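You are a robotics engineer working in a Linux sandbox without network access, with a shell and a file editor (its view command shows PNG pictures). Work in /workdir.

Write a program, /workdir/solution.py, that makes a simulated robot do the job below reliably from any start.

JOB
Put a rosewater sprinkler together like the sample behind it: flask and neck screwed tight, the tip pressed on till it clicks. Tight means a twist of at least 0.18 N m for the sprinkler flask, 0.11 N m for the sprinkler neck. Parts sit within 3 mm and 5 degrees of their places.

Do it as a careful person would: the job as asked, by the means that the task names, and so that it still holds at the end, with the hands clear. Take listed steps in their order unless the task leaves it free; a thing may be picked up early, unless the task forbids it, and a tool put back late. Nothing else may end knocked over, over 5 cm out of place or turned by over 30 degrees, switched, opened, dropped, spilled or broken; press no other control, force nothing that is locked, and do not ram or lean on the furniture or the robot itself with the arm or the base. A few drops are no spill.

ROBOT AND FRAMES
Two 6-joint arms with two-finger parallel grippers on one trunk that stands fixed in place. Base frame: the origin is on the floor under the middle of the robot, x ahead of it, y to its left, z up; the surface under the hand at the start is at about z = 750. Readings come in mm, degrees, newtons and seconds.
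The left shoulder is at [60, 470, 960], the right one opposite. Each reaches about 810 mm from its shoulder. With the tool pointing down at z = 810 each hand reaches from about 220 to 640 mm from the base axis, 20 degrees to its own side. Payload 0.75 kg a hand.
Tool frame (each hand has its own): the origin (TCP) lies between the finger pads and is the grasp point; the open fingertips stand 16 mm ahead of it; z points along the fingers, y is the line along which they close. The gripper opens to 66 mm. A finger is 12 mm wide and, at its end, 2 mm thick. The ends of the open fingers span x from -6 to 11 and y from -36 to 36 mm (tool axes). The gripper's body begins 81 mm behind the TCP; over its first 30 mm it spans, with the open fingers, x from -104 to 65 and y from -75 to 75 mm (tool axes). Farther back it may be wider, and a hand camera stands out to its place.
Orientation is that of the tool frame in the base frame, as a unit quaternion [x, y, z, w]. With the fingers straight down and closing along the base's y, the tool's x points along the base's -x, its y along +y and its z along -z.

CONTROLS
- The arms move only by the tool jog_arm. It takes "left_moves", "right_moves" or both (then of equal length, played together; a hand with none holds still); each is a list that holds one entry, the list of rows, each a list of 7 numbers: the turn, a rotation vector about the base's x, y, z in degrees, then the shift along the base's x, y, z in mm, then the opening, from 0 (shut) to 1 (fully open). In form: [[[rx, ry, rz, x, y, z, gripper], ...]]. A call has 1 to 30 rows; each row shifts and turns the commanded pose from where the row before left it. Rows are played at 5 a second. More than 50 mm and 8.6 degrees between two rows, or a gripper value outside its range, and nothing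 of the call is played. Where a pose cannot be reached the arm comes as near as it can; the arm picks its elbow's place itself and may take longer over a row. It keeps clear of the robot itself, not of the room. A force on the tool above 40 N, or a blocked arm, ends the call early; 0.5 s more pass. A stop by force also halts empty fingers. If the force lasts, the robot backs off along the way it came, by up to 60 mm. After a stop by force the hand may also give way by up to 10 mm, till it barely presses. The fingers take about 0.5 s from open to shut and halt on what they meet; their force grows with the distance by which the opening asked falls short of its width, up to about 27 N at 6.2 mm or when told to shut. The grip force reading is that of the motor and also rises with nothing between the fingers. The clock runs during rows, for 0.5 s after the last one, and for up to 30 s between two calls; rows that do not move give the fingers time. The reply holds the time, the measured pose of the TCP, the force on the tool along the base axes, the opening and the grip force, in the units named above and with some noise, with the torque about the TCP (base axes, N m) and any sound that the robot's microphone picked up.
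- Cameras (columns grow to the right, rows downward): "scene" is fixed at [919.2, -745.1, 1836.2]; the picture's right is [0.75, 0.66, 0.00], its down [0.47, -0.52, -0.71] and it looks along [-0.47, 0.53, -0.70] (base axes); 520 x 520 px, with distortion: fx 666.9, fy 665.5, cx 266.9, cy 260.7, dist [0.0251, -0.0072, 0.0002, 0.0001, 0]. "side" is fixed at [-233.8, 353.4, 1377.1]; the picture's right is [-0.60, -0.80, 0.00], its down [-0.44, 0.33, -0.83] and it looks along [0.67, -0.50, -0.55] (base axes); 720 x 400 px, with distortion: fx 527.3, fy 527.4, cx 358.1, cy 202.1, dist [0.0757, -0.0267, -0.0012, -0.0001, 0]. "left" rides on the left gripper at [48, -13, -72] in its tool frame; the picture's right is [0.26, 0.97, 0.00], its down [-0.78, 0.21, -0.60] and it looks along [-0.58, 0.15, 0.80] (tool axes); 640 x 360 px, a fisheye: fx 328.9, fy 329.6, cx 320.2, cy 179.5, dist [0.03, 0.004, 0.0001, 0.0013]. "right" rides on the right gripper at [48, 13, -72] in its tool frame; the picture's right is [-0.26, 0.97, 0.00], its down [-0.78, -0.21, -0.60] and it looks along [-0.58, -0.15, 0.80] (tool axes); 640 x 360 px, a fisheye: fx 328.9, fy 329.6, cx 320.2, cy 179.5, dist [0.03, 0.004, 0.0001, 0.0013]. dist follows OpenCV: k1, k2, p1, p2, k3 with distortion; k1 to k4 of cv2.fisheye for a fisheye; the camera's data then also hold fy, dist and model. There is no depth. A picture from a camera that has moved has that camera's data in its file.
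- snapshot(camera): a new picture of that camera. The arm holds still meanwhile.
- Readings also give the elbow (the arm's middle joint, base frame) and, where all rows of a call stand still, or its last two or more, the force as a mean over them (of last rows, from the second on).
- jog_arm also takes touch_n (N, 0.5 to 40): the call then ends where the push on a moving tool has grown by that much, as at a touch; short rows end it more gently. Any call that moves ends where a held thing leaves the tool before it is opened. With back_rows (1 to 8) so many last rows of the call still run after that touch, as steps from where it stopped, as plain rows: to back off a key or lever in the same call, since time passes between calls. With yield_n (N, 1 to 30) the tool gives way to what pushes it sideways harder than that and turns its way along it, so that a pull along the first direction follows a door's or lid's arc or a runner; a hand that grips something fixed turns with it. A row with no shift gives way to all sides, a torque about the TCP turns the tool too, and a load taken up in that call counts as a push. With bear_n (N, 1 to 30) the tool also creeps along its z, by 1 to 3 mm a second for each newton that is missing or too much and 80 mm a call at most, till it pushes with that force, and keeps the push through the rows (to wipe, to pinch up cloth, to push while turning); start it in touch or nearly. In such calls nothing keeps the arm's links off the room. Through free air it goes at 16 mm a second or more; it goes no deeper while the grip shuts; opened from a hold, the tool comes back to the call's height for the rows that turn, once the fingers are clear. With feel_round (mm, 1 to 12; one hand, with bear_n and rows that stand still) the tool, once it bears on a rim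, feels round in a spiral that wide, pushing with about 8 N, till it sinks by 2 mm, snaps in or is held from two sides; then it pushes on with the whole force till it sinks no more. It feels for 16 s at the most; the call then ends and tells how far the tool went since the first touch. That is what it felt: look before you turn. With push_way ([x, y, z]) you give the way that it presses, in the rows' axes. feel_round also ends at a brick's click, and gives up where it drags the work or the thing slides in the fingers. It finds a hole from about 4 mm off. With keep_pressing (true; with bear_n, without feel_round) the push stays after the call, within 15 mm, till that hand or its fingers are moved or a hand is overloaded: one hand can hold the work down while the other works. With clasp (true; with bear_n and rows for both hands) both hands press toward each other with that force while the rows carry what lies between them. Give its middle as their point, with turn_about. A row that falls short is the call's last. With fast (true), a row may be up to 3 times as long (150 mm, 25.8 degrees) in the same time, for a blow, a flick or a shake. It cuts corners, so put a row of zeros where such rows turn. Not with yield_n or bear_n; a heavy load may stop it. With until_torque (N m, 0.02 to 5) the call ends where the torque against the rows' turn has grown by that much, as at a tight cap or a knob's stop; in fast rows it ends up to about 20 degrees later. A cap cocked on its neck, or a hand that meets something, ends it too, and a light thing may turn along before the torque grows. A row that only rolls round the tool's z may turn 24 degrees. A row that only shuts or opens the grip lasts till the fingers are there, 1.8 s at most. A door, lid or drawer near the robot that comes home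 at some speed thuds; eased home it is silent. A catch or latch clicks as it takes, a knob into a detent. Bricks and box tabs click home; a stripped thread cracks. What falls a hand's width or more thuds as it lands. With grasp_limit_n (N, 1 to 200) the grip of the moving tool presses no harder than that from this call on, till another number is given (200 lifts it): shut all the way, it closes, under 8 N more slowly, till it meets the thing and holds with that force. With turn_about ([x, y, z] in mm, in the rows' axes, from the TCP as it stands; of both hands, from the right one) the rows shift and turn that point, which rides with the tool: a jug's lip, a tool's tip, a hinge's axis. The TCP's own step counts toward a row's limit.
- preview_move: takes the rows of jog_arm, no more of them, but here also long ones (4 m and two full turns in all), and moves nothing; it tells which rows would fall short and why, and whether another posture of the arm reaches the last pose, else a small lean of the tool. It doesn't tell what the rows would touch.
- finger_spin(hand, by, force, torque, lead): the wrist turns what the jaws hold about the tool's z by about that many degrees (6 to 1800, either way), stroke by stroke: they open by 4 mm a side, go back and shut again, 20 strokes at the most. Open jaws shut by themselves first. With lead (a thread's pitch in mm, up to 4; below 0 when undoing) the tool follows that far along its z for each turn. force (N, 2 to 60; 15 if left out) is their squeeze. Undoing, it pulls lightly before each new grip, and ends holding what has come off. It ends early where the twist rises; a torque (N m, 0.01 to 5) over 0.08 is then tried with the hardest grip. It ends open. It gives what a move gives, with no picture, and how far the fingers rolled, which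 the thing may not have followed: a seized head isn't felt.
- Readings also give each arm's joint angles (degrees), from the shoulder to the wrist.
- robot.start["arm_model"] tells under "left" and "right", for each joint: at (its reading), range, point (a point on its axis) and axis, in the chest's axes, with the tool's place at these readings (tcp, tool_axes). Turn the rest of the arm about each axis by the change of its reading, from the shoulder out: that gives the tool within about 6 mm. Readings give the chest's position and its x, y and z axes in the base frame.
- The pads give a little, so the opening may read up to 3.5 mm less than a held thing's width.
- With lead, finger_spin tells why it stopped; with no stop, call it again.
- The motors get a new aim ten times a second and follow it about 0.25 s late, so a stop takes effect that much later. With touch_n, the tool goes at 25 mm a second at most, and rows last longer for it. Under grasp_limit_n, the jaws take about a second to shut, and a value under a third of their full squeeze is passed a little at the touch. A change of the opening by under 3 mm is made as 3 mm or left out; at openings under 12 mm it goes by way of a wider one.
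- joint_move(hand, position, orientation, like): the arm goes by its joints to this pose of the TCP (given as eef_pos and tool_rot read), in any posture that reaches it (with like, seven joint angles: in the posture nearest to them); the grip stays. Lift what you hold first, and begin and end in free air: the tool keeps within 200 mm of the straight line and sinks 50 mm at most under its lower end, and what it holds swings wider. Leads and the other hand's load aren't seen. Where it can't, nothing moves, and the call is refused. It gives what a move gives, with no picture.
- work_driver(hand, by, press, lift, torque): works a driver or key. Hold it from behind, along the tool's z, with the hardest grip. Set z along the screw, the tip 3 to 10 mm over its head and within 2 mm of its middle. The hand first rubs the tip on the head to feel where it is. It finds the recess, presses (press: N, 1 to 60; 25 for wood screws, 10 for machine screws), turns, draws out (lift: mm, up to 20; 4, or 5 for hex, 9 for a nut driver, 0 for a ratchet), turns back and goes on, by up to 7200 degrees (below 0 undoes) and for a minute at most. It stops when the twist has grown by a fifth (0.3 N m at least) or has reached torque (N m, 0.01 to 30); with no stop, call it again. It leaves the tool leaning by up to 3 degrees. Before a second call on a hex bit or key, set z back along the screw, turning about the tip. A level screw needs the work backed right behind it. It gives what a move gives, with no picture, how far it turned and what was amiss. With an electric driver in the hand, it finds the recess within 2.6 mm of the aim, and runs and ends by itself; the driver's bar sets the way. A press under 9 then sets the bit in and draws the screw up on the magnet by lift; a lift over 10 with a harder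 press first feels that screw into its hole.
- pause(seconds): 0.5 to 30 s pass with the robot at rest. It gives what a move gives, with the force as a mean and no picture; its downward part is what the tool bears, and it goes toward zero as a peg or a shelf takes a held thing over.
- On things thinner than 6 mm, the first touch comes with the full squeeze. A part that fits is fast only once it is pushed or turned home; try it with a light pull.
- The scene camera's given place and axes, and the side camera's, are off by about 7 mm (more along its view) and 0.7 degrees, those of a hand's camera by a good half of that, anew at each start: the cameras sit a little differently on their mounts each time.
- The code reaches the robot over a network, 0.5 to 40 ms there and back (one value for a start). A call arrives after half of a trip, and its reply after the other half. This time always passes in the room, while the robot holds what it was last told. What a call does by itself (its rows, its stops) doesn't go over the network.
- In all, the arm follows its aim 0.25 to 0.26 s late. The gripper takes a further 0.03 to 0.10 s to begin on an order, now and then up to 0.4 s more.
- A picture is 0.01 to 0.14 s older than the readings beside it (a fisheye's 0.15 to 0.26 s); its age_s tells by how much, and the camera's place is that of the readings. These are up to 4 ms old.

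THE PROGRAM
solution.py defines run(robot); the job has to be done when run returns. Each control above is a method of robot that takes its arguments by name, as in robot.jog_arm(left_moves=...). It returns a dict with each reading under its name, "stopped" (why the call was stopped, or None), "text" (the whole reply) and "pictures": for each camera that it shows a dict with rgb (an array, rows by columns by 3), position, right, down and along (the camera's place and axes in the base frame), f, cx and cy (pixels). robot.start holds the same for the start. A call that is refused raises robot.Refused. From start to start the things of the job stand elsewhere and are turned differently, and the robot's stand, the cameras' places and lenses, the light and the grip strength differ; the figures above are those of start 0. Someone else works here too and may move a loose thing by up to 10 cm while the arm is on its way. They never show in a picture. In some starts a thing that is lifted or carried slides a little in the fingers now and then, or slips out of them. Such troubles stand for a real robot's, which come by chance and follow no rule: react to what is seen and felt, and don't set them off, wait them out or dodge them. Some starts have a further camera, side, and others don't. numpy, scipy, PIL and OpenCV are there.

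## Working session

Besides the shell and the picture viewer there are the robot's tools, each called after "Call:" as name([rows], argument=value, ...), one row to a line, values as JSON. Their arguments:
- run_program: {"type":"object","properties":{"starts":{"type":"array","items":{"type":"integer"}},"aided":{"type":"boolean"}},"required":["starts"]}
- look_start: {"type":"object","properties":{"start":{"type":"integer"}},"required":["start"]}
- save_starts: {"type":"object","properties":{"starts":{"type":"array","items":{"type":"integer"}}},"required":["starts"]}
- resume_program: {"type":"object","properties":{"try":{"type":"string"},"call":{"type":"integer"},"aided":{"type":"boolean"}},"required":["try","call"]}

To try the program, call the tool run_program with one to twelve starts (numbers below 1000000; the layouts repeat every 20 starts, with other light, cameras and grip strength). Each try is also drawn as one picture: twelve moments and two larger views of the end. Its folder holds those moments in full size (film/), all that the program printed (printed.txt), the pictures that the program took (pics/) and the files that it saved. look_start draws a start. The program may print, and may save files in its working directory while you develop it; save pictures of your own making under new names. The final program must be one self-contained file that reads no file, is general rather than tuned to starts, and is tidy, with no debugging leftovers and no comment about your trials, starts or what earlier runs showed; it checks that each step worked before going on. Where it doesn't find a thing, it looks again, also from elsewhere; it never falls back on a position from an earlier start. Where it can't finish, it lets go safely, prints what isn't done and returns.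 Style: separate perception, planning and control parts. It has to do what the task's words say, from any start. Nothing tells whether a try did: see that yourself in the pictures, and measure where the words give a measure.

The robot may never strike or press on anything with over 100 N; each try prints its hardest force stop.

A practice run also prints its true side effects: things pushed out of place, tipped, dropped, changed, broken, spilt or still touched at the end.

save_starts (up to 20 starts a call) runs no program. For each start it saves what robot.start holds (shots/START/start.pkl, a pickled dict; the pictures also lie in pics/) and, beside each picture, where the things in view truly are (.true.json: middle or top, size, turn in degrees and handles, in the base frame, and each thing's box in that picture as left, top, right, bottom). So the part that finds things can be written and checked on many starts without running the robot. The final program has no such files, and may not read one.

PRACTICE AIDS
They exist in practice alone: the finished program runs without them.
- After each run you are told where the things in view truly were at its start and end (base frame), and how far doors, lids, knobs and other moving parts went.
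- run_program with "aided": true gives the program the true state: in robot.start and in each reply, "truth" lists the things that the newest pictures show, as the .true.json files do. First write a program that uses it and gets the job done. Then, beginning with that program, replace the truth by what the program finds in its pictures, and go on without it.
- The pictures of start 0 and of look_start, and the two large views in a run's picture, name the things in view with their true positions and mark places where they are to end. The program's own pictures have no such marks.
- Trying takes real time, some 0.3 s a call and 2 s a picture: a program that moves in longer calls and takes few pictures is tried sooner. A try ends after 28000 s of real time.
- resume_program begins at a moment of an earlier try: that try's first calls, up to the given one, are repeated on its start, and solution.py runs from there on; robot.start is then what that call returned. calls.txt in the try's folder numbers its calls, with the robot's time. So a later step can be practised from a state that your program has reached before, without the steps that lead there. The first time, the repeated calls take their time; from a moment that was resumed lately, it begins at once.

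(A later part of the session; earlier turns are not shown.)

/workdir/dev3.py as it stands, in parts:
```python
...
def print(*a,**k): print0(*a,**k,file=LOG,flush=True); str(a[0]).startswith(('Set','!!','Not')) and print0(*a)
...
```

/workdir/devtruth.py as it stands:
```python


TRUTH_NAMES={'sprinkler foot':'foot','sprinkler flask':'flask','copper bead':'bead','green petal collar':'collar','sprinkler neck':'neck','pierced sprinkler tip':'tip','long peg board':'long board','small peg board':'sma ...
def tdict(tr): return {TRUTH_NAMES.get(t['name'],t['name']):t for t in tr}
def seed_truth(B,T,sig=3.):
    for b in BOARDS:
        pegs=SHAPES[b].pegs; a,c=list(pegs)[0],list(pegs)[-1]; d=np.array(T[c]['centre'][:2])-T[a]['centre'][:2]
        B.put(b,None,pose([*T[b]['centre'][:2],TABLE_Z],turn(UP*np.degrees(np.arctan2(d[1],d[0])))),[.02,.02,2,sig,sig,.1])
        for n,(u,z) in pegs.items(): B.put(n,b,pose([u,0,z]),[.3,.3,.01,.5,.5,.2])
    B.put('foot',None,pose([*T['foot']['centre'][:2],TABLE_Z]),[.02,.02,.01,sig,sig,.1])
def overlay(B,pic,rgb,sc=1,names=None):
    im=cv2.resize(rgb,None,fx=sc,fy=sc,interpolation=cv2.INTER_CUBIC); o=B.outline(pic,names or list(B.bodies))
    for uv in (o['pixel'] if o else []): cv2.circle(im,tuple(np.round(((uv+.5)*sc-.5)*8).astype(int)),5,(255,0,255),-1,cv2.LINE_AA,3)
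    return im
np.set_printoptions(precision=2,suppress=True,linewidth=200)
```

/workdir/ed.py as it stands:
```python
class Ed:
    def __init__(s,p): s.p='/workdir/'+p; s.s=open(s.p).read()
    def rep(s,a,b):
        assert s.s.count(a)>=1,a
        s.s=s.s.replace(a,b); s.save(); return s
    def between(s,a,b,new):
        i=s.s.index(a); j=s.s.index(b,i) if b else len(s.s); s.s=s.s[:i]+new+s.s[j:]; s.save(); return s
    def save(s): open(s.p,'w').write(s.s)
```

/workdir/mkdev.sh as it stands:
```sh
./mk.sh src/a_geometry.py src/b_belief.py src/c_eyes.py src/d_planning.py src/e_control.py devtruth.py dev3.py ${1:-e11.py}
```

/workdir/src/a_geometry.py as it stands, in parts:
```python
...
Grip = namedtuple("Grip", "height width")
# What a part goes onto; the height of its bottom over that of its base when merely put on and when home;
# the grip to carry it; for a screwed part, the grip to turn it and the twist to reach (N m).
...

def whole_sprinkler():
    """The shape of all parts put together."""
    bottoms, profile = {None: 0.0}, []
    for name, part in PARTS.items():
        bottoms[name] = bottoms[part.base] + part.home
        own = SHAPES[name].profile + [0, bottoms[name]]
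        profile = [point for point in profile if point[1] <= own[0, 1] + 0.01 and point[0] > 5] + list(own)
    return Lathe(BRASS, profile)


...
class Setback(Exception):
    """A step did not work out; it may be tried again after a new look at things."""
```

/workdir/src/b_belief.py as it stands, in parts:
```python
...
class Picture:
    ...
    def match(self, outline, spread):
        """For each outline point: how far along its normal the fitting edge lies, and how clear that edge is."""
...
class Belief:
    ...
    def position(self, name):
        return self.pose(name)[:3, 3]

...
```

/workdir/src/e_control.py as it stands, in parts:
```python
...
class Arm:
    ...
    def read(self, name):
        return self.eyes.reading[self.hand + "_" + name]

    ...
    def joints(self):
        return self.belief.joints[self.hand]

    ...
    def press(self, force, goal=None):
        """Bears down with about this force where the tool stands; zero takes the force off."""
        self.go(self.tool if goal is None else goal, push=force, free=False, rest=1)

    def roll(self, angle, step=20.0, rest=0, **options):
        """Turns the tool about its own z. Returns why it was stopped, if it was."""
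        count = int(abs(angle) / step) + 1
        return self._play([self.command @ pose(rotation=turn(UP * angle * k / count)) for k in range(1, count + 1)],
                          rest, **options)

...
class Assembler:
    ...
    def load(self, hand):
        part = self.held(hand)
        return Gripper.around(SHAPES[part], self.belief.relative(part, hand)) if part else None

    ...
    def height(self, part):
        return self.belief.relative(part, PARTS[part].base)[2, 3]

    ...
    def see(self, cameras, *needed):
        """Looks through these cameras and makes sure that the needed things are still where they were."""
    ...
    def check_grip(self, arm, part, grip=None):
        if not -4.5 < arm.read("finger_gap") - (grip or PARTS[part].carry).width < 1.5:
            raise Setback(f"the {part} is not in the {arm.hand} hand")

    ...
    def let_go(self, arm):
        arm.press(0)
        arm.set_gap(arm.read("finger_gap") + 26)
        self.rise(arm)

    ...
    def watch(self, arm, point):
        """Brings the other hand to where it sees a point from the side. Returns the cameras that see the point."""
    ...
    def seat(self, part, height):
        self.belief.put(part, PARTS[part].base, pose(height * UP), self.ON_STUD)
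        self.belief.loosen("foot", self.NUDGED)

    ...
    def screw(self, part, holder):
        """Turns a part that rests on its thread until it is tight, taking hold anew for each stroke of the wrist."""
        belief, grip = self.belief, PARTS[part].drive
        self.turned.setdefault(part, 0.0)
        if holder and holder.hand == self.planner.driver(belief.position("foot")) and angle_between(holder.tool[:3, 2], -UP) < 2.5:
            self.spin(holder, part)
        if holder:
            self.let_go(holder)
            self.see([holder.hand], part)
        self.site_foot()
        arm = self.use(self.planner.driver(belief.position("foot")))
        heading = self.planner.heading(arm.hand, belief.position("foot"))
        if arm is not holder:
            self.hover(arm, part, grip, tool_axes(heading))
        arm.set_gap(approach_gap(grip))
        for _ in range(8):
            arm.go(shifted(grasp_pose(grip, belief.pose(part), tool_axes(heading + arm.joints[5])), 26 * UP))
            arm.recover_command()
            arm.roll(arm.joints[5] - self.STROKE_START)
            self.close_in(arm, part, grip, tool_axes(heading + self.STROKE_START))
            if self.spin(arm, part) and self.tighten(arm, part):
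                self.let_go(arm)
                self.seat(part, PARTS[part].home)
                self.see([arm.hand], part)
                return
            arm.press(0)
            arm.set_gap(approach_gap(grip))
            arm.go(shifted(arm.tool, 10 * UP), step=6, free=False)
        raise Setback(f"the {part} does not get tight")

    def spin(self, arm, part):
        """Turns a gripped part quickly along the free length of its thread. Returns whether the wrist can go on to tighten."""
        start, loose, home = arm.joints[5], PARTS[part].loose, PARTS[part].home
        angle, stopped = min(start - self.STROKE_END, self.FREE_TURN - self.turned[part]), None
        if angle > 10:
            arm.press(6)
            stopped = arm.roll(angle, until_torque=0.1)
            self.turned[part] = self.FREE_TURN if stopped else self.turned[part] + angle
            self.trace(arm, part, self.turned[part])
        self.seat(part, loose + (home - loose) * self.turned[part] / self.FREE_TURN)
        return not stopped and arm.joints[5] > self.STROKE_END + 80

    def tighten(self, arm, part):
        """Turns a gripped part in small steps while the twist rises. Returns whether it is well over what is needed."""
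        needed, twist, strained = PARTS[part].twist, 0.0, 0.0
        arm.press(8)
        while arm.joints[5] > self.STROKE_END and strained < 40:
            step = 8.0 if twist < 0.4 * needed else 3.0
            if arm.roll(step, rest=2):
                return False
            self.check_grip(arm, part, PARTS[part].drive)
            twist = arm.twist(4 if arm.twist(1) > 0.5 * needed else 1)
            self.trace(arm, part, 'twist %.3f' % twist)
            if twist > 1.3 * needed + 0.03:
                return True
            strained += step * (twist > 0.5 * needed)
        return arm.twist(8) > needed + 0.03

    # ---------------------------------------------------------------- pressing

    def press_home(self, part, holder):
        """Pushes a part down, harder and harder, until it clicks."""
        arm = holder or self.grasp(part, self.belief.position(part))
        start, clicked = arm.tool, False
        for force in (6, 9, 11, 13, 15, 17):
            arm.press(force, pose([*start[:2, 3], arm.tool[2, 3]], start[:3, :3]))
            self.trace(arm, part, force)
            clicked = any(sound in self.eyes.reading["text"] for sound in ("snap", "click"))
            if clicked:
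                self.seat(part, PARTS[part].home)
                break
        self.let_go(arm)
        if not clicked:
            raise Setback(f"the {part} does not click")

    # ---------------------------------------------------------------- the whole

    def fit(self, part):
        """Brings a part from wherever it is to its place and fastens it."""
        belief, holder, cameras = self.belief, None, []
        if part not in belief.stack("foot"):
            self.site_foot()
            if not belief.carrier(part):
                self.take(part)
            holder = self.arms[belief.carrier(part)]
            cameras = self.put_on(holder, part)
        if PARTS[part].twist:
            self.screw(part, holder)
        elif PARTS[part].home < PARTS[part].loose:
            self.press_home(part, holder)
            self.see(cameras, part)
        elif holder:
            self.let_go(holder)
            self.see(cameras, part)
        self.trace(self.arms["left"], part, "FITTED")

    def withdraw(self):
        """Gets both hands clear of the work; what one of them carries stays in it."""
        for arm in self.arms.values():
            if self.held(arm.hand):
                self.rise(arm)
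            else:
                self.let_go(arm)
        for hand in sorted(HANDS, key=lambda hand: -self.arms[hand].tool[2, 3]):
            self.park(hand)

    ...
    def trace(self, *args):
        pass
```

Call:
run_program(starts=[1,3], aided=true)

```text
start 1: the program ran to its end; ended at 822 s after 506 calls; force stops 0; side effects: none; picture: runs/031_start1/film.png
truly, at the start (base frame, mm): sprinkler foot middle [459.0, 1.0, 783.0], turned 78.0 degrees; copper bead middle [362.0, -175.0, 777.0], turned 117.0 degrees; green petal collar middle [389.0, 184.0, 775.0], turned 70.0 degrees; sprinkler flask middle [420.0, 269.0, 808.0], turned 70.0 degrees; sprinkler neck middle [389.0, -228.0, 811.0], turned 117.0 degrees; pierced sprinkler tip middle [335.0, -121.0, 776.0], turned 117.0 degrees; long peg board middle [362.0, -175.0, 764.0], turned -63.0 degrees; small peg board middle [404.0, 227.0, 764.0], turned -110.0 degrees; water jug middle [400.0, -400.0, 855.0], turned -70.0 degrees; sample sprinkler middle [629.0, 205.0, 879.0], turned 91.0 degrees; sample sign middle [582.0, 54.0, 769.0], turned -120.0 degrees
truly, at the end (base frame, mm): sprinkler foot middle [361.0, 54.0, 783.0], turned 61.0 degrees; copper bead middle [362.0, 54.0, 799.0], turned -152.0 degrees; green petal collar middle [362.0, 54.0, 883.0], turned 51.0 degrees; sprinkler flask middle [361.0, 54.0, 852.0], turned 39.0 degrees; sprinkler neck middle [361.0, 54.0, 938.0], turned -159.0 degrees; pierced sprinkler tip middle [361.0, 54.0, 993.0], turned 108.0 degrees; water jug middle [400.0, -400.0, 855.0], turned -70.0 degrees; small peg board middle [402.0, 228.0, 764.0], turned -109.0 degrees; long peg board middle [362.0, -174.0, 764.0],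 turned -63.0 degrees
Setback: the foot has been moved.
!! left: [] 589s

start 3: the program ran to its end; ended at 765 s after 513 calls; force stops 0; side effects: none; picture: runs/031_start3/film.png
truly, at the start (base frame, mm): sprinkler foot middle [429.0, -29.0, 783.0], turned 103.0 degrees; copper bead middle [374.0, -192.0, 777.0], turned 96.0 degrees; green petal collar middle [332.0, 81.0, 775.0], turned 83.0 degrees; sprinkler flask middle [343.0, 171.0, 808.0], turned 83.0 degrees; sprinkler neck middle [380.0, -251.0, 811.0], turned 96.0 degrees; pierced sprinkler tip middle [368.0, -132.0, 776.0], turned 96.0 degrees; water jug middle [400.0, -450.0, 855.0], turned -70.0 degrees; small peg board middle [338.0, 126.0, 764.0], turned -97.0 degrees; long peg board middle [374.0, -192.0, 764.0], turned -84.0 degrees; sample sign middle [556.0, 58.0, 769.0], turned -68.0 degrees; sample sprinkler middle [654.0, 84.0, 879.0], turned 120.0 degrees
truly, at the end (base frame, mm): sprinkler foot middle [317.0, -48.0, 783.0], turned 86.0 degrees; copper bead middle [317.0, -47.0, 799.0], turned -154.0 degrees; green petal collar middle [317.0, -48.0, 883.0], turned 87.0 degrees; sprinkler flask middle [317.0, -48.0, 852.0], turned 0.0 degrees; sprinkler neck middle [317.0, -48.0, 938.0], turned 59.0 degrees; pierced sprinkler tip middle [317.0, -47.0, 993.0], turned 47.0 degrees; water jug middle [400.0, -450.0, 855.0], turned -70.0 degrees; long peg board middle [373.0, -192.0, 764.0], turned -84.0 degrees; small peg board middle [336.0, 128.0, 764.0], turned -96.0 degrees
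!! left: [] 597s
```

```bash
cd /workdir; grep -v "^  look" runs/031_start1/dev.txt | cut -c1-175 | grep -v "^     \(bead\|collar\)" | head -130
```

```text
== survey #2
== move_foot [351.01  47.61 750.  ] #26
   MOVED #28 foot [459.0, 1.0, 783.0] [505.0, 76.0, 783.0] 0.0 0 hand [-15.  54.  83.]
Setback: the foot has been moved.
== withdraw #30
== survey #36
== move_foot [350.78  53.61 750.  ] #61
     foot #73 rel [353.2   48.94 751.43] tilt 0.9 z 799.2 roll 3.1 lag -0.2 F [7.2, -8.8, -9.1] Tz -0.02 gap 23.2 T y65 t0 z750 fy65
== take bead #79
== put_on right bead #102
== take flask #127
== put_on left flask #145
     flask #150 rel [-3.06  0.67 92.45] tilt 0.4 z 887.3 roll 2.4 lag 0.2 F [-3.4, 4.7, -2.7] Tz -0.06 gap 56.3 T y64 t1 z841 fy65
     flask #153 rel [ 1.06  0.35 80.84] tilt 0.5 z 875.6 roll 2.0 lag 0.2 F [-2.1, 2.8, 0.2] Tz -0.03 gap 56.3 T y64 t1 z829 fy65
     flask #156 rel [ 1.23  0.18 75.32] tilt 0.1 z 870.1 roll 2.0 lag 0.4 F [4.7, -6.8, -1.5] Tz -0.04 gap 56.3 T y64 t1 z824 fy65
     flask #161 rel [-0.1  -0.67 63.55] tilt 0.2 z 858.3 roll 2.3 lag 0.4 F [3.0, -2.5, 1.2] Tz 0.02 gap 56.3 T y64 t1 z812 fy65
     flask #162 rel [ 0.09 -0.46 60.54] tilt 0.1 z 855.3 roll 2.1 lag 0.3 F [2.7, -1.5, 8.2] Tz -0.05 gap 56.3 T y64 t0 z810 fy65
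     flask #163 rel [ 0.17 -0.53 60.43] tilt 0.1 z 855.2 roll 2.2 lag 0.4 F [2.5, -2.1, 10.3] Tz -0.09 gap 56.3 T y64 t0 z810 fy65
     flask #164 rel [ 0.25 -0.51 60.46] tilt 0.1 z 855.2 roll 2.2 lag 0.3 F [0.2, -0.1, 12.3] Tz -0.05 gap 56.3 T y64 t0 z810 fy65
     flask #166 rel [ 0.37 -0.06 60.33] tilt 0.6 z 855.0 roll 2.2 lag 0.3 F [0.2, -0.1, 12.3] Tz -0.05 gap 56.3 T y64 t0 z810 fy65
== screw flask left #166
     flask #168 rel [ 0.   0.  59.9] tilt 0.0 z 854.4 roll -149.2 lag -0.4 F [3.1, -3.6, 9.4] Tz 0.04 gap 56.3 152.20262076141304 T y-87 t0 z809 fy64
     flask #189 rel [ 0.21  0.17 59.29] tilt 0.4 z 852.4 roll -149.2 lag -0.6 F [-2.6, 2.0, 11.7] Tz 0.04 gap 56.0 464.41810434861986 T y-38 t0 z808 fy65
     flask #205 rel [ 0.14  0.15 58.91] tilt 0.6 z 851.5 roll -149.4 lag -0.2 F [0.3, -1.6, 13.6] Tz 0.0 gap 56.0 776.8925136995217 T y10 t0 z807 fy64
     flask #221 rel [ 0.11  0.19 57.85] tilt 0.6 z 850.9 roll -110.1 lag -0.4 F [-2.6, 3.2, 8.8] Tz 0.06 gap 56.5 1050.0 T y97 t0 z806 fy64
     flask #237 rel [-0.   0.  56.3] tilt 0.0 z 850.7 roll 154.9 lag -0.5 F [3.9, -4.4, 18.3] Tz 0.07 gap 56.3 twist 0.031 T y90 t0 z806 fy64
     flask #238 rel [-0.   0.  56.3] tilt 0.0 z 850.6 roll 146.8 lag -0.4 F [2.9, -4.4, 18.3] Tz 0.07 gap 56.3 twist 0.031 T y82 t0 z806 fy64
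     flask #239 rel [-0.   0.  56.3] tilt 0.0 z 850.6 roll 138.8 lag -0.4 F [-2.2, 2.8, 15.8] Tz 0.08 gap 56.3 twist 0.040 T y74 t0 z806 fy64
     flask #240 rel [-0.   0.  56.3] tilt 0.0 z 850.6 roll 130.8 lag -0.4 F [3.3, -4.4, 17.7] Tz 0.06 gap 56.3 twist 0.020 T y66 t0 z806 fy64
     flask #241 rel [-0.   0.  56.3] tilt 0.0 z 850.5 roll 123.1 lag -0.7 F [0.0, 0.2, 16.9] Tz 0.09 gap 56.3 twist 0.050 T y58 t0 z806 fy64
     flask #245 rel [-0.   0.  56.3] tilt 0.0 z 850.5 roll 115.7 lag -1.3 F [2.0, -4.0, 18.1] Tz 0.2 gap 56.3 twist 0.162 T y51 t0 z806 fy64
     flask #249 rel [-0.   0.  56.3] tilt 0.0 z 850.5 roll 112.8 lag -1.5 F [-1.5, 2.2, 14.6] Tz 0.2 gap 56.3 twist 0.213 T y48 t0 z806 fy64
     flask #253 rel [-0.   0.  56.3] tilt 0.0 z 850.5 roll 110.1 lag -1.7 F [-3.0, 3.8, 15.6] Tz 0.27 gap 56.3 twist 0.253 T y45 t0 z806 fy63
     flask #257 rel [-0.   0.  56.3] tilt 0.0 z 850.5 roll 107.5 lag -2.1 F [3.2, -4.6, 17.2] Tz 0.33 gap 56.3 twist 0.299 T y43 t0 z806 fy63
     flask #262 rel [ 0.03  0.02 56.56] tilt 0.2 z 925.1 roll 107.5 lag 0.2 F [0.2, -0.9, -4.5] Tz 0.01 gap 66.1 FITTED T y43 t0 z806 fy63
== take collar #262
== put_on left collar #276
== take neck #303
== put_on right neck #319
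     neck #325 rel [ -0.49   0.33 116.42] tilt 0.6 z 964.8 roll 1.7 lag 0.6 F [-3.2, -6.4, -2.2] Tz -0.01 gap 14.2 T y-139 t1 z921 fy63
     neck #328 rel [  0.18   1.07 105.26] tilt 0.5 z 953.6 roll 2.1 lag 0.6 F [7.0, 13.5, -0.1] Tz 0.01 gap 14.2 T y-139 t0 z910 fy63
     neck #331 rel [  0.31   1.87 101.27] tilt 0.6 z 949.7 roll 2.2 lag 0.6 F [1.3, 3.3, 2.0] Tz 0.03 gap 14.2 T y-139 t0 z906 fy63
     neck #333 rel [ 0.2  -0.5  87.65] tilt 0.3 z 936.1 roll 2.3 lag 0.5 F [-0.3, -0.7, 5.7] Tz 0.0 gap 14.2 T y-138 t0 z893 fy63
     neck #335 rel [ 0.12  0.06 88.05] tilt 0.3 z 936.6 roll 2.3 lag 0.5 F [-0.3, -0.7, 5.7] Tz 0.0 gap 14.2 T y-138 t0 z893 fy63
== screw neck right #335
     neck #358 rel [ 0.11 -0.05 87.07] tilt 0.2 z 912.3 roll -149.8 lag -0.1 F [-2.6, 3.5, 10.1] Tz 0.04 gap 22.3 312.29069373480297 T y-89 t0 z892 fy63
     neck #372 rel [ 0.14 -0.11 86.98] tilt 0.0 z 911.9 roll -149.3 lag -0.5 F [1.1, -1.2, 11.1] Tz 0.03 gap 22.3 624.5843863767958 T y-39 t0 z891 fy63
     neck #388 rel [ 0.09 -0.09 85.86] tilt 0.1 z 910.3 roll -149.7 lag -0.2 F [0.3, 0.9, 10.8] Tz 0.02 gap 22.6 936.391890042561 T y9 t0 z890 fy62
     neck #402 rel [ 0.02 -0.01 84.59] tilt 0.0 z 910.9 roll 48.5 lag 0.2 F [-0.3, -0.3, 13.7] Tz -0.05 gap 22.3 1050.0 T y-106 t0 z889 fy62
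     neck #404 rel [ 0.   0.  83.5] tilt 0.0 z 910.8 roll 40.8 lag 0.1 F [-0.8, 1.9, 16.1] Tz 0.03 gap 22.3 twist -0.011 T y-113 t0 z889 fy62
     neck #405 rel [ 0.   0.  83.5] tilt 0.0 z 910.8 roll 32.8 lag 0.1 F [-2.0, 3.1, 13.2] Tz 0.02 gap 22.3 twist -0.021 T y-121 t0 z889 fy62
     neck #409 rel [ 0.   0.  83.5] tilt 0.0 z 910.7 roll 24.9 lag -0.1 F [-1.8, 3.9, 13.4] Tz 0.05 gap 22.3 twist 0.029 T y-129 t0 z889 fy62
     neck #410 rel [ 0.   0.  83.5] tilt 0.0 z 910.7 roll 16.6 lag 0.3 F [4.2, -5.6, 18.8] Tz 0.01 gap 22.3 twist -0.029 T y-138 t0 z889 fy62
     neck #411 rel [ 0.   0.  83.5] tilt 0.0 z 910.3 roll 8.8 lag 0.0 F [-2.2, 2.9, 14.9] Tz 0.07 gap 22.3 twist 0.029 T y-145 t0 z889 fy62
     neck #415 rel [ 0.   0.  83.5] tilt 0.0 z 910.3 roll 1.5 lag -0.6 F [-2.3, 3.0, 12.4] Tz 0.18 gap 22.3 twist 0.166 T y-153 t0 z889 fy62
     neck #419 rel [ 0.   0.  83.5] tilt 0.0 z 910.2 roll -1.4 lag -0.7 F [3.2, -4.6, 17.3] Tz 0.18 gap 22.3 twist 0.152 T y-155 t0 z889 fy62
     neck #423 rel [ 0.   0.  83.5] tilt 0.0 z 910.1 roll -4.1 lag -1.0 F [-1.1, 1.8, 12.9] Tz 0.16 gap 22.6 twist 0.158 T y-156 t0 z889 fy62
     neck #427 rel [ 0.   0.  83.5] tilt 0.0 z 909.9 roll -7.3 lag -0.8 F [-0.3, 0.7, 15.1] Tz 0.17 gap 22.6 twist 0.170 T y-157 t0 z889 fy61
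     neck #431 rel [ 0.   0.  83.5] tilt 0.0 z 909.8 roll -10.4 lag -0.7 F [0.8, -1.0, 16.4] Tz 0.14 gap 22.6 twist 0.119 T y-157 t0 z889 fy61
     neck #435 rel [ 0.   0.  83.5] tilt 0.0 z 909.7 roll -13.3 lag -0.8 F [-0.4, 0.1, 15.4] Tz 0.11 gap 22.6 twist 0.105 T y-157 t0 z889 fy61
     neck #439 rel [ 0.   0.  83.5] tilt 0.0 z 909.5 roll -16.8 lag -0.4 F [-0.2, -1.5, 16.3] Tz 0.07 gap 22.6 twist 0.044 T y-158 t0 z889 fy61
     neck #443 rel [ 0.   0.  83.5] tilt 0.0 z 909.0 roll -24.5 lag -0.6 F [-1.5, 0.4, 14.8] Tz 0.17 gap 22.3 twist 0.132 T y-158 t0 z889 fy61
     neck #447 rel [ 0.   0.  83.5] tilt 0.0 z 908.7 roll -27.5 lag -0.6 F [0.3, 0.7, 14.6] Tz 0.12 gap 22.6 twist 0.133 T y-159 t0 z889 fy61
     neck #451 rel [ 0.   0.  83.5] tilt 0.0 z 908.6 roll -30.1 lag -1.0 F [-0.9, 0.7, 14.6] Tz 0.19 gap 22.3 twist 0.210 T y-159 t0 z889 fy61
     neck #456 rel [-0.24  0.14 83.07] tilt 0.2 z 1013.4 roll -30.1 lag 0.6 F [-7.8, 10.8, -5.3] Tz 0.03 gap 48.4 FITTED T y-160 t0 z889 fy61
== take tip #456
== put_on left tip #472
     tip #477 rel [ -0.83   1.58 135.34] tilt 1.8 z 1048.5 roll 2.4 lag 0.5 F [4.8, -6.9, 0.6] Tz 0.03 gap 26.1 T y108 t1 z1023 fy61
     tip #480 rel [ -0.95   0.31 111.25] tilt 0.2 z 1024.5 roll 2.2 lag 0.3 F [0.5, -1.4, 2.3] Tz 0.02 gap 26.1 T y108 t3 z999 fy61
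     tip #483 rel [ -0.62   0.06 105.84] tilt 0.1 z 1019.2 roll 2.2 lag 0.2 F [0.7, -1.5, 3.3] Tz -0.01 gap 26.1 T y108 t3 z993 fy61
     tip #485 rel [ 0.31 -0.75 97.07] tilt 0.2 z 1010.4 roll 2.1 lag 0.0 F [0.8, -2.1, 6.8] Tz -0.03 gap 26.1 T y108 t1 z985 fy61
     tip #486 rel [ 0.68 -1.26 97.14] tilt 0.4 z 1010.4 roll 2.1 lag 0.0 F [0.1, -0.7, 7.5] Tz 0.03 gap 26.1 T y108 t0 z985 fy61
     tip #487 rel [ 0.16 -0.69 96.53] tilt 0.2 z 1009.8 roll 1.4 lag 0.7 F [-0.3, 0.1, 7.9] Tz 0.0 gap 26.1 T y108 t2 z984 fy61
     tip #489 rel [ 0.19 -0.13 96.18] tilt 0.6 z 1009.6 roll 1.4 lag 0.8 F [-0.3, 0.1, 7.9] Tz 0.0 gap 26.1 T y108 t2 z984 fy61
== press_home tip left #489
     tip #490 rel [ 0.  0. 96.] tilt 0.0 z 1009.1 roll 1.3 lag 0.4 F [3.1, -2.7, 10.9] Tz 0.0 gap 26.1 6 T y108 t2 z983 fy61
     tip #491 rel [ 0.  0. 96.] tilt 0.0 z 1007.5 roll 1.3 lag 0.5 F [1.4, -2.6, 13.6] Tz 0.0 gap 26.1 9 T y108 t1 z982 fy61
   !#492 heard: snap
     tip #492 rel [ 0.  0. 96.] tilt 0.0 z 1003.5 roll 1.5 lag 0.3 F [5.2, -6.8, 19.4] Tz 0.01 gap 26.1 11 T y108 t0 z979 fy61
     tip #498 rel [ 0.06 -0.07 90.02] tilt 0.1 z 1036.2 roll 1.5 lag 0.5 F [0.0, -1.2, -4.9] Tz 0.02 gap 51.9 FITTED T y108 t0 z979 fy61
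== withdraw #498
!! left: [] 589s
```

```bash
cd /workdir && grep -v "^  look" runs/031_start3/dev.txt | grep "==\|twist\|MOVED\|!\|FITTED" | cut -c1-175 | sed 's/rel \[[^]]*\] //'; python - <<'E'
import pickle
for s in (1,3):
    L=pickle.load(open(f'runs/031_start{s}/log.pkl','rb'))
    print(s,sorted({(r[h+'_finger_gap'],r[h+'_finger_force']) for n,k,r in L if n=='jog_arm' for h in('left','right') if r[h+'_finger_force']>10})[::25])
E
```

```text
== survey #2
== move_foot [318.27 -47.13 750.  ] #23
== take bead #40
== put_on right bead #60
     bead #99 tilt 0.1 z 864.0 roll 85.2 lag -0.3 F [-0.2, 0.8, 1.1] Tz 0.02 gap 49.5 FITTED T y-147 t0 z792 fy93
== take flask #99
== put_on left flask #117
== screw flask left #137
     flask #211 tilt 0.0 z 849.5 roll 30.2 lag -0.4 F [-0.8, -1.0, 15.8] Tz 0.02 gap 56.5 twist -0.020 T y51 t0 z806 fy92
     flask #212 tilt 0.0 z 849.5 roll 22.3 lag -0.5 F [-1.4, -0.7, 14.8] Tz 0.04 gap 56.5 twist 0.000 T y43 t0 z806 fy92
     flask #213 tilt 0.0 z 849.5 roll 14.4 lag -0.6 F [-0.5, -1.9, 14.9] Tz 0.04 gap 56.5 twist 0.000 T y35 t0 z806 fy92
     flask #214 tilt 0.0 z 849.7 roll 6.5 lag -0.7 F [-1.1, -1.5, 13.7] Tz 0.04 gap 56.5 twist 0.000 T y27 t0 z806 fy92
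     flask #215 tilt 0.0 z 849.6 roll -1.3 lag -0.9 F [-0.6, -0.5, 14.7] Tz 0.11 gap 56.5 twist 0.070 T y19 t0 z806 fy92
     flask #219 tilt 0.0 z 849.6 roll -8.5 lag -1.6 F [-1.4, -1.6, 14.6] Tz 0.15 gap 56.5 twist 0.190 T y12 t0 z806 fy92
     flask #223 tilt 0.0 z 849.6 roll -11.5 lag -1.7 F [0.0, -1.3, 14.3] Tz 0.21 gap 56.5 twist 0.196 T y9 t0 z806 fy92
     flask #227 tilt 0.0 z 849.5 roll -14.5 lag -1.7 F [0.7, -1.1, 15.4] Tz 0.3 gap 56.5 twist 0.266 T y7 t0 z806 fy92
     flask #232 tilt 0.2 z 1087.7 roll 0.2 lag -0.3 F [0.4, 0.2, 0.1] Tz 0.01 gap 66.1 FITTED T y6 t0 z806 fy92
== take collar #232
== put_on left collar #251
     collar #274 tilt 0.1 z 925.8 roll -1.7 lag -0.1 F [-0.5, 0.3, -4.0] Tz 0.0 gap 64.8 FITTED T y95 t0 z878 fy92
== take neck #274
== put_on right neck #290
== screw neck right #344
     neck #409 tilt 0.0 z 909.3 roll 28.8 lag -0.6 F [-1.1, -1.3, 13.4] Tz -0.02 gap 22.5 twist -0.054 T y105 t0 z889 fy91
     neck #410 tilt 0.0 z 909.4 roll 21.1 lag -0.9 F [1.6, 2.7, 15.1] Tz 0.09 gap 22.5 twist 0.054 T y97 t0 z889 fy91
     neck #411 tilt 0.0 z 909.4 roll 17.7 lag -0.5 F [0.1, -1.3, 12.2] Tz -0.01 gap 22.5 twist -0.044 T y94 t0 z889 fy91
     neck #412 tilt 0.0 z 909.3 roll 10.2 lag -1.0 F [2.2, 3.7, 15.9] Tz 0.03 gap 22.5 twist -0.006 T y86 t0 z889 fy91
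     neck #413 tilt 0.0 z 909.1 roll 2.4 lag -1.1 F [-2.8, -3.4, 11.3] Tz 0.03 gap 22.5 twist -0.002 T y79 t0 z889 fy91
     neck #417 tilt 0.0 z 909.1 roll -5.8 lag -1.0 F [2.3, 3.3, 15.8] Tz 0.09 gap 22.5 twist 0.085 T y71 t0 z889 fy91
     neck #421 tilt 0.0 z 909.0 roll -8.5 lag -1.3 F [0.6, 0.4, 14.0] Tz 0.09 gap 22.5 twist 0.081 T y68 t0 z889 fy90
     neck #425 tilt 0.0 z 909.0 roll -11.6 lag -1.2 F [-0.1, 1.0, 14.3] Tz 0.17 gap 22.5 twist 0.114 T y66 t0 z889 fy88
     neck #429 tilt 0.0 z 909.1 roll -14.6 lag -1.1 F [-0.7, -0.1, 14.1] Tz 0.14 gap 22.5 twist 0.116 T y64 t0 z889 fy86
     neck #433 tilt 0.0 z 909.0 roll -17.4 lag -1.4 F [0.0, 1.5, 14.9] Tz 0.15 gap 22.7 twist 0.137 T y63 t0 z889 fy86
     neck #437 tilt 0.0 z 909.0 roll -20.5 lag -1.2 F [0.8, 1.7, 15.8] Tz 0.13 gap 22.7 twist 0.083 T y63 t0 z889 fy86
     neck #441 tilt 0.0 z 908.8 roll -23.7 lag -1.1 F [0.9, 3.4, 16.9] Tz 0.11 gap 22.7 twist 0.075 T y62 t0 z889 fy86
     neck #445 tilt 0.0 z 908.6 roll -26.8 lag -1.0 F [0.9, 2.2, 17.9] Tz 0.11 gap 22.7 twist 0.066 T y62 t0 z889 fy86
     neck #449 tilt 0.0 z 908.2 roll -29.7 lag -1.1 F [1.2, 3.3, 17.0] Tz 0.11 gap 22.5 twist 0.108 T y62 t0 z889 fy86
     neck #453 tilt 0.0 z 907.9 roll -32.6 lag -1.1 F [0.0, 0.4, 16.6] Tz 0.13 gap 22.5 twist 0.143 T y61 t0 z889 fy86
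     neck #457 tilt 0.0 z 907.9 roll -35.2 lag -1.6 F [-2.7, -1.7, 14.3] Tz 0.18 gap 22.5 twist 0.189 T y59 t0 z889 fy86
     neck #462 tilt 0.2 z 1084.2 roll -0.1 lag -0.3 F [-1.5, -0.9, 0.3] Tz 0.01 gap 64.8 FITTED T y59 t0 z889 fy86
== take tip #462
== put_on right tip #476
== press_home tip right #497
   !#500 heard: snap
     tip #506 tilt 0.2 z 1033.7 roll 59.0 lag -0.4 F [-0.1, 1.3, 0.4] Tz 0.04 gap 64.8 FITTED T y47 t3 z979 fy86
== withdraw #506
!! left: [] 597s
1 [(14.2, 32.5), (22.6, 32.9), (29.0, 33.2), (56.3, 32.9)]
3 [(14.6, 24.5), (22.7, 24.4), (26.1, 25.1), (56.3, 24.7)]
```

```bash
cd /workdir && grep -v "^  look" runs/031_start3/dev.txt | grep "^     \(neck\|tip\|flask #1\)\|==" | grep -v twist | cut -c1-175 | tail -62
```

```text
== survey #2
== move_foot [318.27 -47.13 750.  ] #23
== take bead #40
== put_on right bead #60
== take flask #99
== put_on left flask #117
     flask #123 rel [-3.63  2.44 89.19] tilt 1.2 z 885.7 roll -2.1 lag -0.6 F [-3.6, 5.6, -2.2] Tz 0.0 gap 56.9 T y26 t2 z838 fy93
     flask #126 rel [ 0.56 -1.24 83.  ] tilt 0.2 z 879.5 roll -2.7 lag -0.2 F [-0.1, -2.0, 1.0] Tz 0.02 gap 56.9 T y26 t1 z832 fy93
     flask #129 rel [ 0.85 -1.73 75.57] tilt 0.2 z 872.1 roll -2.7 lag 0.1 F [1.1, -0.9, 0.9] Tz 0.0 gap 56.9 T y26 t1 z825 fy93
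     flask #134 rel [ 0.74 -0.14 61.65] tilt 0.1 z 858.2 roll -2.4 lag 0.1 F [-1.8, 3.5, 0.1] Tz 0.01 gap 56.9 T y26 t1 z811 fy93
     flask #135 rel [ 0.48 -1.28 60.06] tilt 0.3 z 856.6 roll -2.2 lag -0.1 F [-0.2, 0.0, 5.8] Tz 0.0 gap 56.9 T y26 t0 z810 fy95
     flask #137 rel [ 0.17 -0.29 59.83] tilt 0.8 z 856.3 roll -2.2 lag -0.1 F [-0.2, 0.0, 5.8] Tz 0.0 gap 56.9 T y26 t0 z810 fy95
== screw flask left #137
     flask #161 rel [-0.05  0.04 59.36] tilt 0.0 z 851.4 roll -149.8 lag -0.2 F [-0.3, -0.4, 9.3] Tz 0.1 gap 56.2 309.30320861544584 T y77 t0 z809 fy94
     flask #177 rel [-0.13  0.04 58.29] tilt 0.4 z 852.1 roll -149.2 lag -0.6 F [1.9, 3.2, 8.9] Tz 0.05 gap 56.3 618.5997959423989 T y129 t0 z808 fy95
     flask #193 rel [-0.09 -0.01 57.2 ] tilt 0.4 z 849.0 roll -149.7 lag -0.5 F [1.6, 1.2, 13.4] Tz 0.02 gap 56.9 927.700609292828 T y180 t0 z806 fy92
== take collar #232
== put_on left collar #251
== take neck #274
== put_on right neck #290
     neck #296 rel [ -1.8    0.04 116.44] tilt 0.9 z 963.8 roll -0.3 lag -0.3 F [-2.4, -4.4, -1.3] Tz 0.0 gap 14.6 T y80 t1 z922 fy92
     neck #299 rel [  0.62   1.95 107.1 ] tilt 0.4 z 954.5 roll -0.6 lag -0.3 F [6.0, 11.2, -0.9] Tz -0.01 gap 14.6 T y80 t0 z913 fy92
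     neck #302 rel [  1.01   2.28 100.54] tilt 0.5 z 948.0 roll -0.7 lag -0.3 F [0.9, 0.4, 1.3] Tz 0.01 gap 14.6 T y80 t0 z906 fy92
     neck #307 rel [ 1.84  1.63 92.12] tilt 0.3 z 939.5 roll -0.7 lag -0.1 F [-0.1, -1.6, 6.3] Tz 0.02 gap 14.6 T y80 t1 z898 fy92
     neck #308 rel [ 2.07  2.62 92.44] tilt 0.6 z 939.9 roll -0.7 lag -0.2 F [4.7, 7.7, -0.6] Tz 0.02 gap 14.6 T y80 t3 z897 fy92
     neck #309 rel [ 2.08  2.64 92.13] tilt 0.6 z 939.6 roll -0.7 lag -0.2 F [0.7, 0.0, 7.3] Tz -0.01 gap 14.6 T y80 t3 z897 fy92
     neck #311 rel [ 1.07  2.03 91.71] tilt 2.3 z 939.1 roll -0.7 lag -0.2 F [0.7, 0.0, 7.3] Tz -0.01 gap 14.6 T y80 t3 z897 fy92
     neck #314 rel [  0.41   1.88 106.19] tilt 2.6 z 953.6 roll -0.7 lag -0.2 F [0.6, 0.6, -5.5] Tz 0.01 gap 14.6 T y80 t3 z911 fy92
     neck #317 rel [  0.71   2.39 108.15] tilt 0.4 z 955.6 roll -0.7 lag -0.2 F [6.6, 9.4, -0.3] Tz -0.04 gap 14.6 T y80 t0 z914 fy92
     neck #320 rel [-0.1   1.12 97.91] tilt 0.3 z 945.4 roll -0.7 lag -0.2 F [0.5, 1.3, 1.8] Tz 0.01 gap 14.6 T y80 t0 z904 fy92
     neck #325 rel [ 0.53  2.39 91.91] tilt 0.6 z 939.4 roll -0.7 lag -0.3 F [2.4, 2.6, 9.0] Tz 0.03 gap 14.6 T y80 t2 z897 fy92
     neck #326 rel [ 0.53  2.39 91.91] tilt 0.6 z 939.4 roll -0.7 lag -0.2 F [0.7, 2.6, 7.9] Tz 0.03 gap 14.6 T y80 t2 z897 fy92
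     neck #327 rel [ 0.43  2.29 91.82] tilt 0.6 z 939.3 roll -0.7 lag -0.2 F [1.0, 1.5, 9.5] Tz 0.0 gap 14.6 T y80 t2 z897 fy92
     neck #329 rel [-0.03  1.87 91.84] tilt 1.7 z 939.2 roll -0.7 lag -0.2 F [1.0, 1.5, 9.5] Tz 0.0 gap 14.6 T y80 t2 z897 fy92
     neck #332 rel [ -1.08   0.7  105.27] tilt 2.5 z 952.8 roll -0.7 lag -0.3 F [1.8, 2.1, -4.6] Tz 0.04 gap 14.6 T y80 t3 z910 fy92
     neck #335 rel [ -0.76   1.03 106.39] tilt 0.3 z 953.9 roll -0.7 lag -0.1 F [5.7, 10.3, 0.0] Tz -0.02 gap 14.6 T y80 t1 z912 fy92
     neck #338 rel [ 0.06  0.37 97.8 ] tilt 0.3 z 945.3 roll -0.5 lag -0.3 F [0.0, 1.8, 2.6] Tz 0.0 gap 14.6 T y80 t0 z903 fy92
     neck #341 rel [ 0.19  0.15 88.75] tilt 0.4 z 936.2 roll -0.6 lag -0.2 F [0.7, 0.8, 1.7] Tz 0.0 gap 14.6 T y80 t1 z894 fy92
     neck #342 rel [-0.18 -0.23 87.99] tilt 0.1 z 935.5 roll -0.8 lag -0.1 F [4.8, 7.5, 2.3] Tz 0.01 gap 14.6 T y80 t0 z893 fy92
     neck #344 rel [ 0.07  0.12 87.67] tilt 0.2 z 935.2 roll -0.8 lag -0.1 F [4.8, 7.5, 2.3] Tz 0.01 gap 14.6 T y80 t0 z893 fy92
== screw neck right #344
     neck #364 rel [ 0.05  0.11 87.51] tilt 0.0 z 912.0 roll -149.5 lag -0.6 F [0.4, 1.3, 13.0] Tz 0.04 gap 22.9 309.0143328927976 T y131 t0 z892 fy92
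     neck #378 rel [ 0.12  0.11 86.52] tilt 0.1 z 910.6 roll -149.2 lag -1.0 F [-0.2, -1.6, 11.9] Tz 0.05 gap 22.9 618.213427537775 T y-177 t0 z891 fy91
     neck #393 rel [ 0.13  0.05 85.33] tilt 0.1 z 910.7 roll -149.0 lag -1.1 F [2.1, 6.0, 15.7] Tz 0.05 gap 22.3 927.4101908008295 T y-124 t0 z890 fy91
     neck #407 rel [ 0.11  0.07 84.04] tilt 0.1 z 909.4 roll 36.6 lag -0.4 F [2.5, 2.2, 10.1] Tz 0.01 gap 22.5 1050.0 T y113 t0 z889 fy91
     neck #462 rel [-0.1   0.01 82.97] tilt 0.2 z 1084.2 roll -0.1 lag -0.3 F [-1.5, -0.9, 0.3] Tz 0.01 gap 64.8 FITTED T y59 t0 z889 fy86
== take tip #462
== put_on right tip #476
     tip #482 rel [ -1.35  -0.06 124.02] tilt 0.4 z 1037.6 roll -0.0 lag -1.0 F [-0.9, -1.4, -0.6] Tz 0.02 gap 26.1 T y48 t2 z1012 fy86
     tip #485 rel [  1.44   0.98 118.4 ] tilt 0.7 z 1031.9 roll -0.5 lag -0.9 F [0.7, 1.5, 3.4] Tz 0.04 gap 26.1 T y47 t2 z1006 fy86
     tip #488 rel [  1.52   1.89 109.21] tilt 0.6 z 1022.7 roll -0.5 lag -0.7 F [0.8, 1.1, 3.0] Tz 0.03 gap 26.1 T y47 t2 z997 fy86
     tip #493 rel [ 1.03  0.65 98.41] tilt 0.3 z 1011.9 roll -0.5 lag -0.5 F [0.3, -1.8, 4.8] Tz 0.04 gap 26.1 T y47 t3 z986 fy86
     tip #494 rel [ 0.93  0.64 98.03] tilt 0.2 z 1011.6 roll -0.5 lag -0.5 F [-2.8, -4.5, 2.7] Tz 0.03 gap 26.1 T y47 t3 z986 fy86
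     tip #495 rel [ 0.67  0.34 96.95] tilt 0.2 z 1010.5 roll -0.5 lag -0.4 F [0.1, 0.0, 6.7] Tz -0.01 gap 26.1 T y47 t3 z985 fy86
     tip #497 rel [ 0.4   0.43 97.03] tilt 0.2 z 1010.6 roll -0.5 lag -0.4 F [0.1, 0.0, 6.7] Tz -0.01 gap 26.1 T y47 t3 z985 fy86
== press_home tip right #497
     tip #498 rel [ 0. -0. 96.] tilt 0.0 z 1009.6 roll -0.5 lag -0.7 F [1.0, 1.1, 11.2] Tz 0.0 gap 26.1 6 T y47 t3 z984 fy86
     tip #499 rel [ 0. -0. 96.] tilt 0.0 z 1007.5 roll -0.6 lag -0.6 F [-1.6, -2.2, 12.1] Tz 0.03 gap 26.1 9 T y47 t3 z982 fy86
     tip #500 rel [ 0. -0. 96.] tilt 0.0 z 1004.2 roll -0.6 lag -0.5 F [0.9, 1.0, 18.0] Tz -0.01 gap 26.1 11 T y47 t3 z978 fy86
     tip #506 rel [ 0.17  0.11 90.65] tilt 0.2 z 1033.7 roll 59.0 lag -0.4 F [-0.1, 1.3, 0.4] Tz 0.04 gap 64.8 FITTED T y47 t3 z979 fy86
== withdraw #506
```

```bash
cd /workdir && python - <<'E'
from ed import Ed
e=Ed('src/a_geometry.py')
e.between('# What a part goes onto','def whole_sprinkler','''# For a screwed part: the grip to turn it, the twist to reach (N m), and the push (N) that keeps the foot from turning along.
Thread = namedtuple("Thread", "grip twist push")
# What a part goes onto, the height of its bottom over that of its base when merely put on and when home, the grip to carry it.
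Part = namedtuple("Part", "base loose home carry thread", defaults=(None,))
PARTS = {
    "foot": Part(None, 0.0, 0.0, Grip(39.0, 24.2)),
    "bead": Part("foot", 42.2, 42.2, Grip(6.5, 30.2)),
    "flask": Part("foot", 59.9, 56.3, Grip(35.0, 58.2), Thread(Grip(35.0, 58.2), 0.18, 7.0)),
    "collar": Part("flask", 72.5, 72.5, Grip(6.5, 40.6)),
    "neck": Part("flask", 87.6, 83.5, Grip(33.0, 15.5), Thread(Grip(11.0, 24.2), 0.11, 2.0)),
    "tip": Part("neck", 96.0, 90.0, Grip(16.7, 28.2)),
}


''')
Ed('src/d_planning.py').rep('PARTS[part].twist','PARTS[part].thread')
e=Ed('src/e_control.py')
e.rep('PARTS[part].drive\n','PARTS[part].thread.grip\n').rep('if PARTS[part].twist:','if PARTS[part].thread:')
e.between('    def tighten(','    # ---------------------------------------------------------------- pressing','''    def tighten(self, arm, part):
        """Turns a gripped part in small steps until the twist is well over what is needed or grows no more."""
        grip, needed, push = PARTS[part].thread
        twist, strains = 0.0, []
        arm.press(push)
        while arm.joints[5] > self.STROKE_END and len(strains) < 14:
            if arm.roll(8.0 if twist < 0.4 * needed else 3.0, rest=2):
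                return False
            self.check_grip(arm, part, grip)
            twist = arm.twist(1)
            if twist > 0.5 * needed or len(strains) > 1:
                twist = arm.twist(5)
                strains += [twist] * bool(twist > 0.5 * needed)
            self.trace(arm, part, 'twist %.3f' % twist)
            if twist > 1.3 * needed + 0.03:
                return True
        return len(strains) > 2 and np.mean(sorted(strains)[-3:]) > needed + 0.03

''')
e.rep('''                self.seat(part, PARTS[part].home)
                self.see([arm.hand], part)
                return
''','''                self.seat(part, PARTS[part].home)
                return arm
''')
e.rep('''            raise Setback(f"the {part} does not click")
''','''            raise Setback(f"the {part} does not click")
        return arm
''')
e.between('        if PARTS[part].thread:\n            self.screw','    def withdraw','''        if PARTS[part].thread:
            arm = self.screw(part, holder)
            cameras = self.watch(arm, belief.position(part))
        elif PARTS[part].home < PARTS[part].loose:
            self.press_home(part, holder)
        elif holder:
            self.let_go(holder)
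        self.see(cameras, part)
        self.trace(self.arms["left"], part, "FITTED")
        if abs(self.height(part) - PARTS[part].home) > 2.5:
            raise Setback(f"the {part} does not sit in its place")

''')
e.rep('''            raise Setback(f"the {part} does not click")
        return arm
''','''            raise Setback(f"the {part} does not click")
''')
e.rep('''            arm.press(6)
            stopped''','''            arm.press(4)
            stopped''')
E
./mkdev.sh; cat > sm.py <<'E'
import sys,re,glob
# compact summary of dev logs
for d in sorted(glob.glob(f'runs/{sys.argv[1]}_start*'),key=lambda x:int(x.split('start')[1])):
    L=open(d+'/dev.txt').read().split('\n'); out=[]; first={}; tw={}; tries={}; sec=None
    for l in L:
        if l.startswith('=='): sec=l.split()[1]
        m=re.match(r'     (\w+) #.*T y(-?\d+) t(\d+) z(\d+) fy(-?\d+)',l)
        if m:
            p=m[1]; y,t,z,fy=map(int,m.groups()[1:])
            if sec=='put_on': first[p]=y-fy; tries[p]=tries.get(p,0)+1
            x=re.search(r'twist (-?[\d.]+)',l)
            if x: tw.setdefault(p,[]).append(float(x[1]))
            if 'FITTED' in l:
                s='%s n%d t%d z%d'%(p[:4],tries.get(p,0),t,z)
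                if p in tw:
                    a=(first[p]-(y-fy)+180)%360-180
                    if p=='flask': fl=y-fy
                    s+=' %ddeg %.2f/%d'%(a,max(tw[p]),len(tw[p]))
                out.append(s)
        if 'MOVED' in l or l.startswith(('Set','!!')) or (l.startswith('   !') and 'snap' not in l): out.append('\n      '+l.strip()[:170]+'\n   ')
    print(d.split('start')[1],' | '.join(out).rstrip())
E
python sm.py 031
```

```text
1 
      MOVED #28 foot [459.0, 1.0, 783.0] [505.0, 76.0, 783.0] 0.0 0 hand [-15.  54.  83.]
    | 
      Setback: the foot has been moved.
    | bead n8 t0 z792 | flas n8 t0 z806 19deg 0.30/9 | coll n9 t0 z878 | neck n5 t0 z889 20deg 0.21/15 | tip n7 t0 z979 | 
      !! left: [] 589s
3 bead n14 t0 z792 | flas n6 t0 z806 17deg 0.27/8 | coll n7 t0 z878 | neck n20 t0 z889 15deg 0.19/16 | tip n7 t3 z979 | 
      !! left: [] 597s
```

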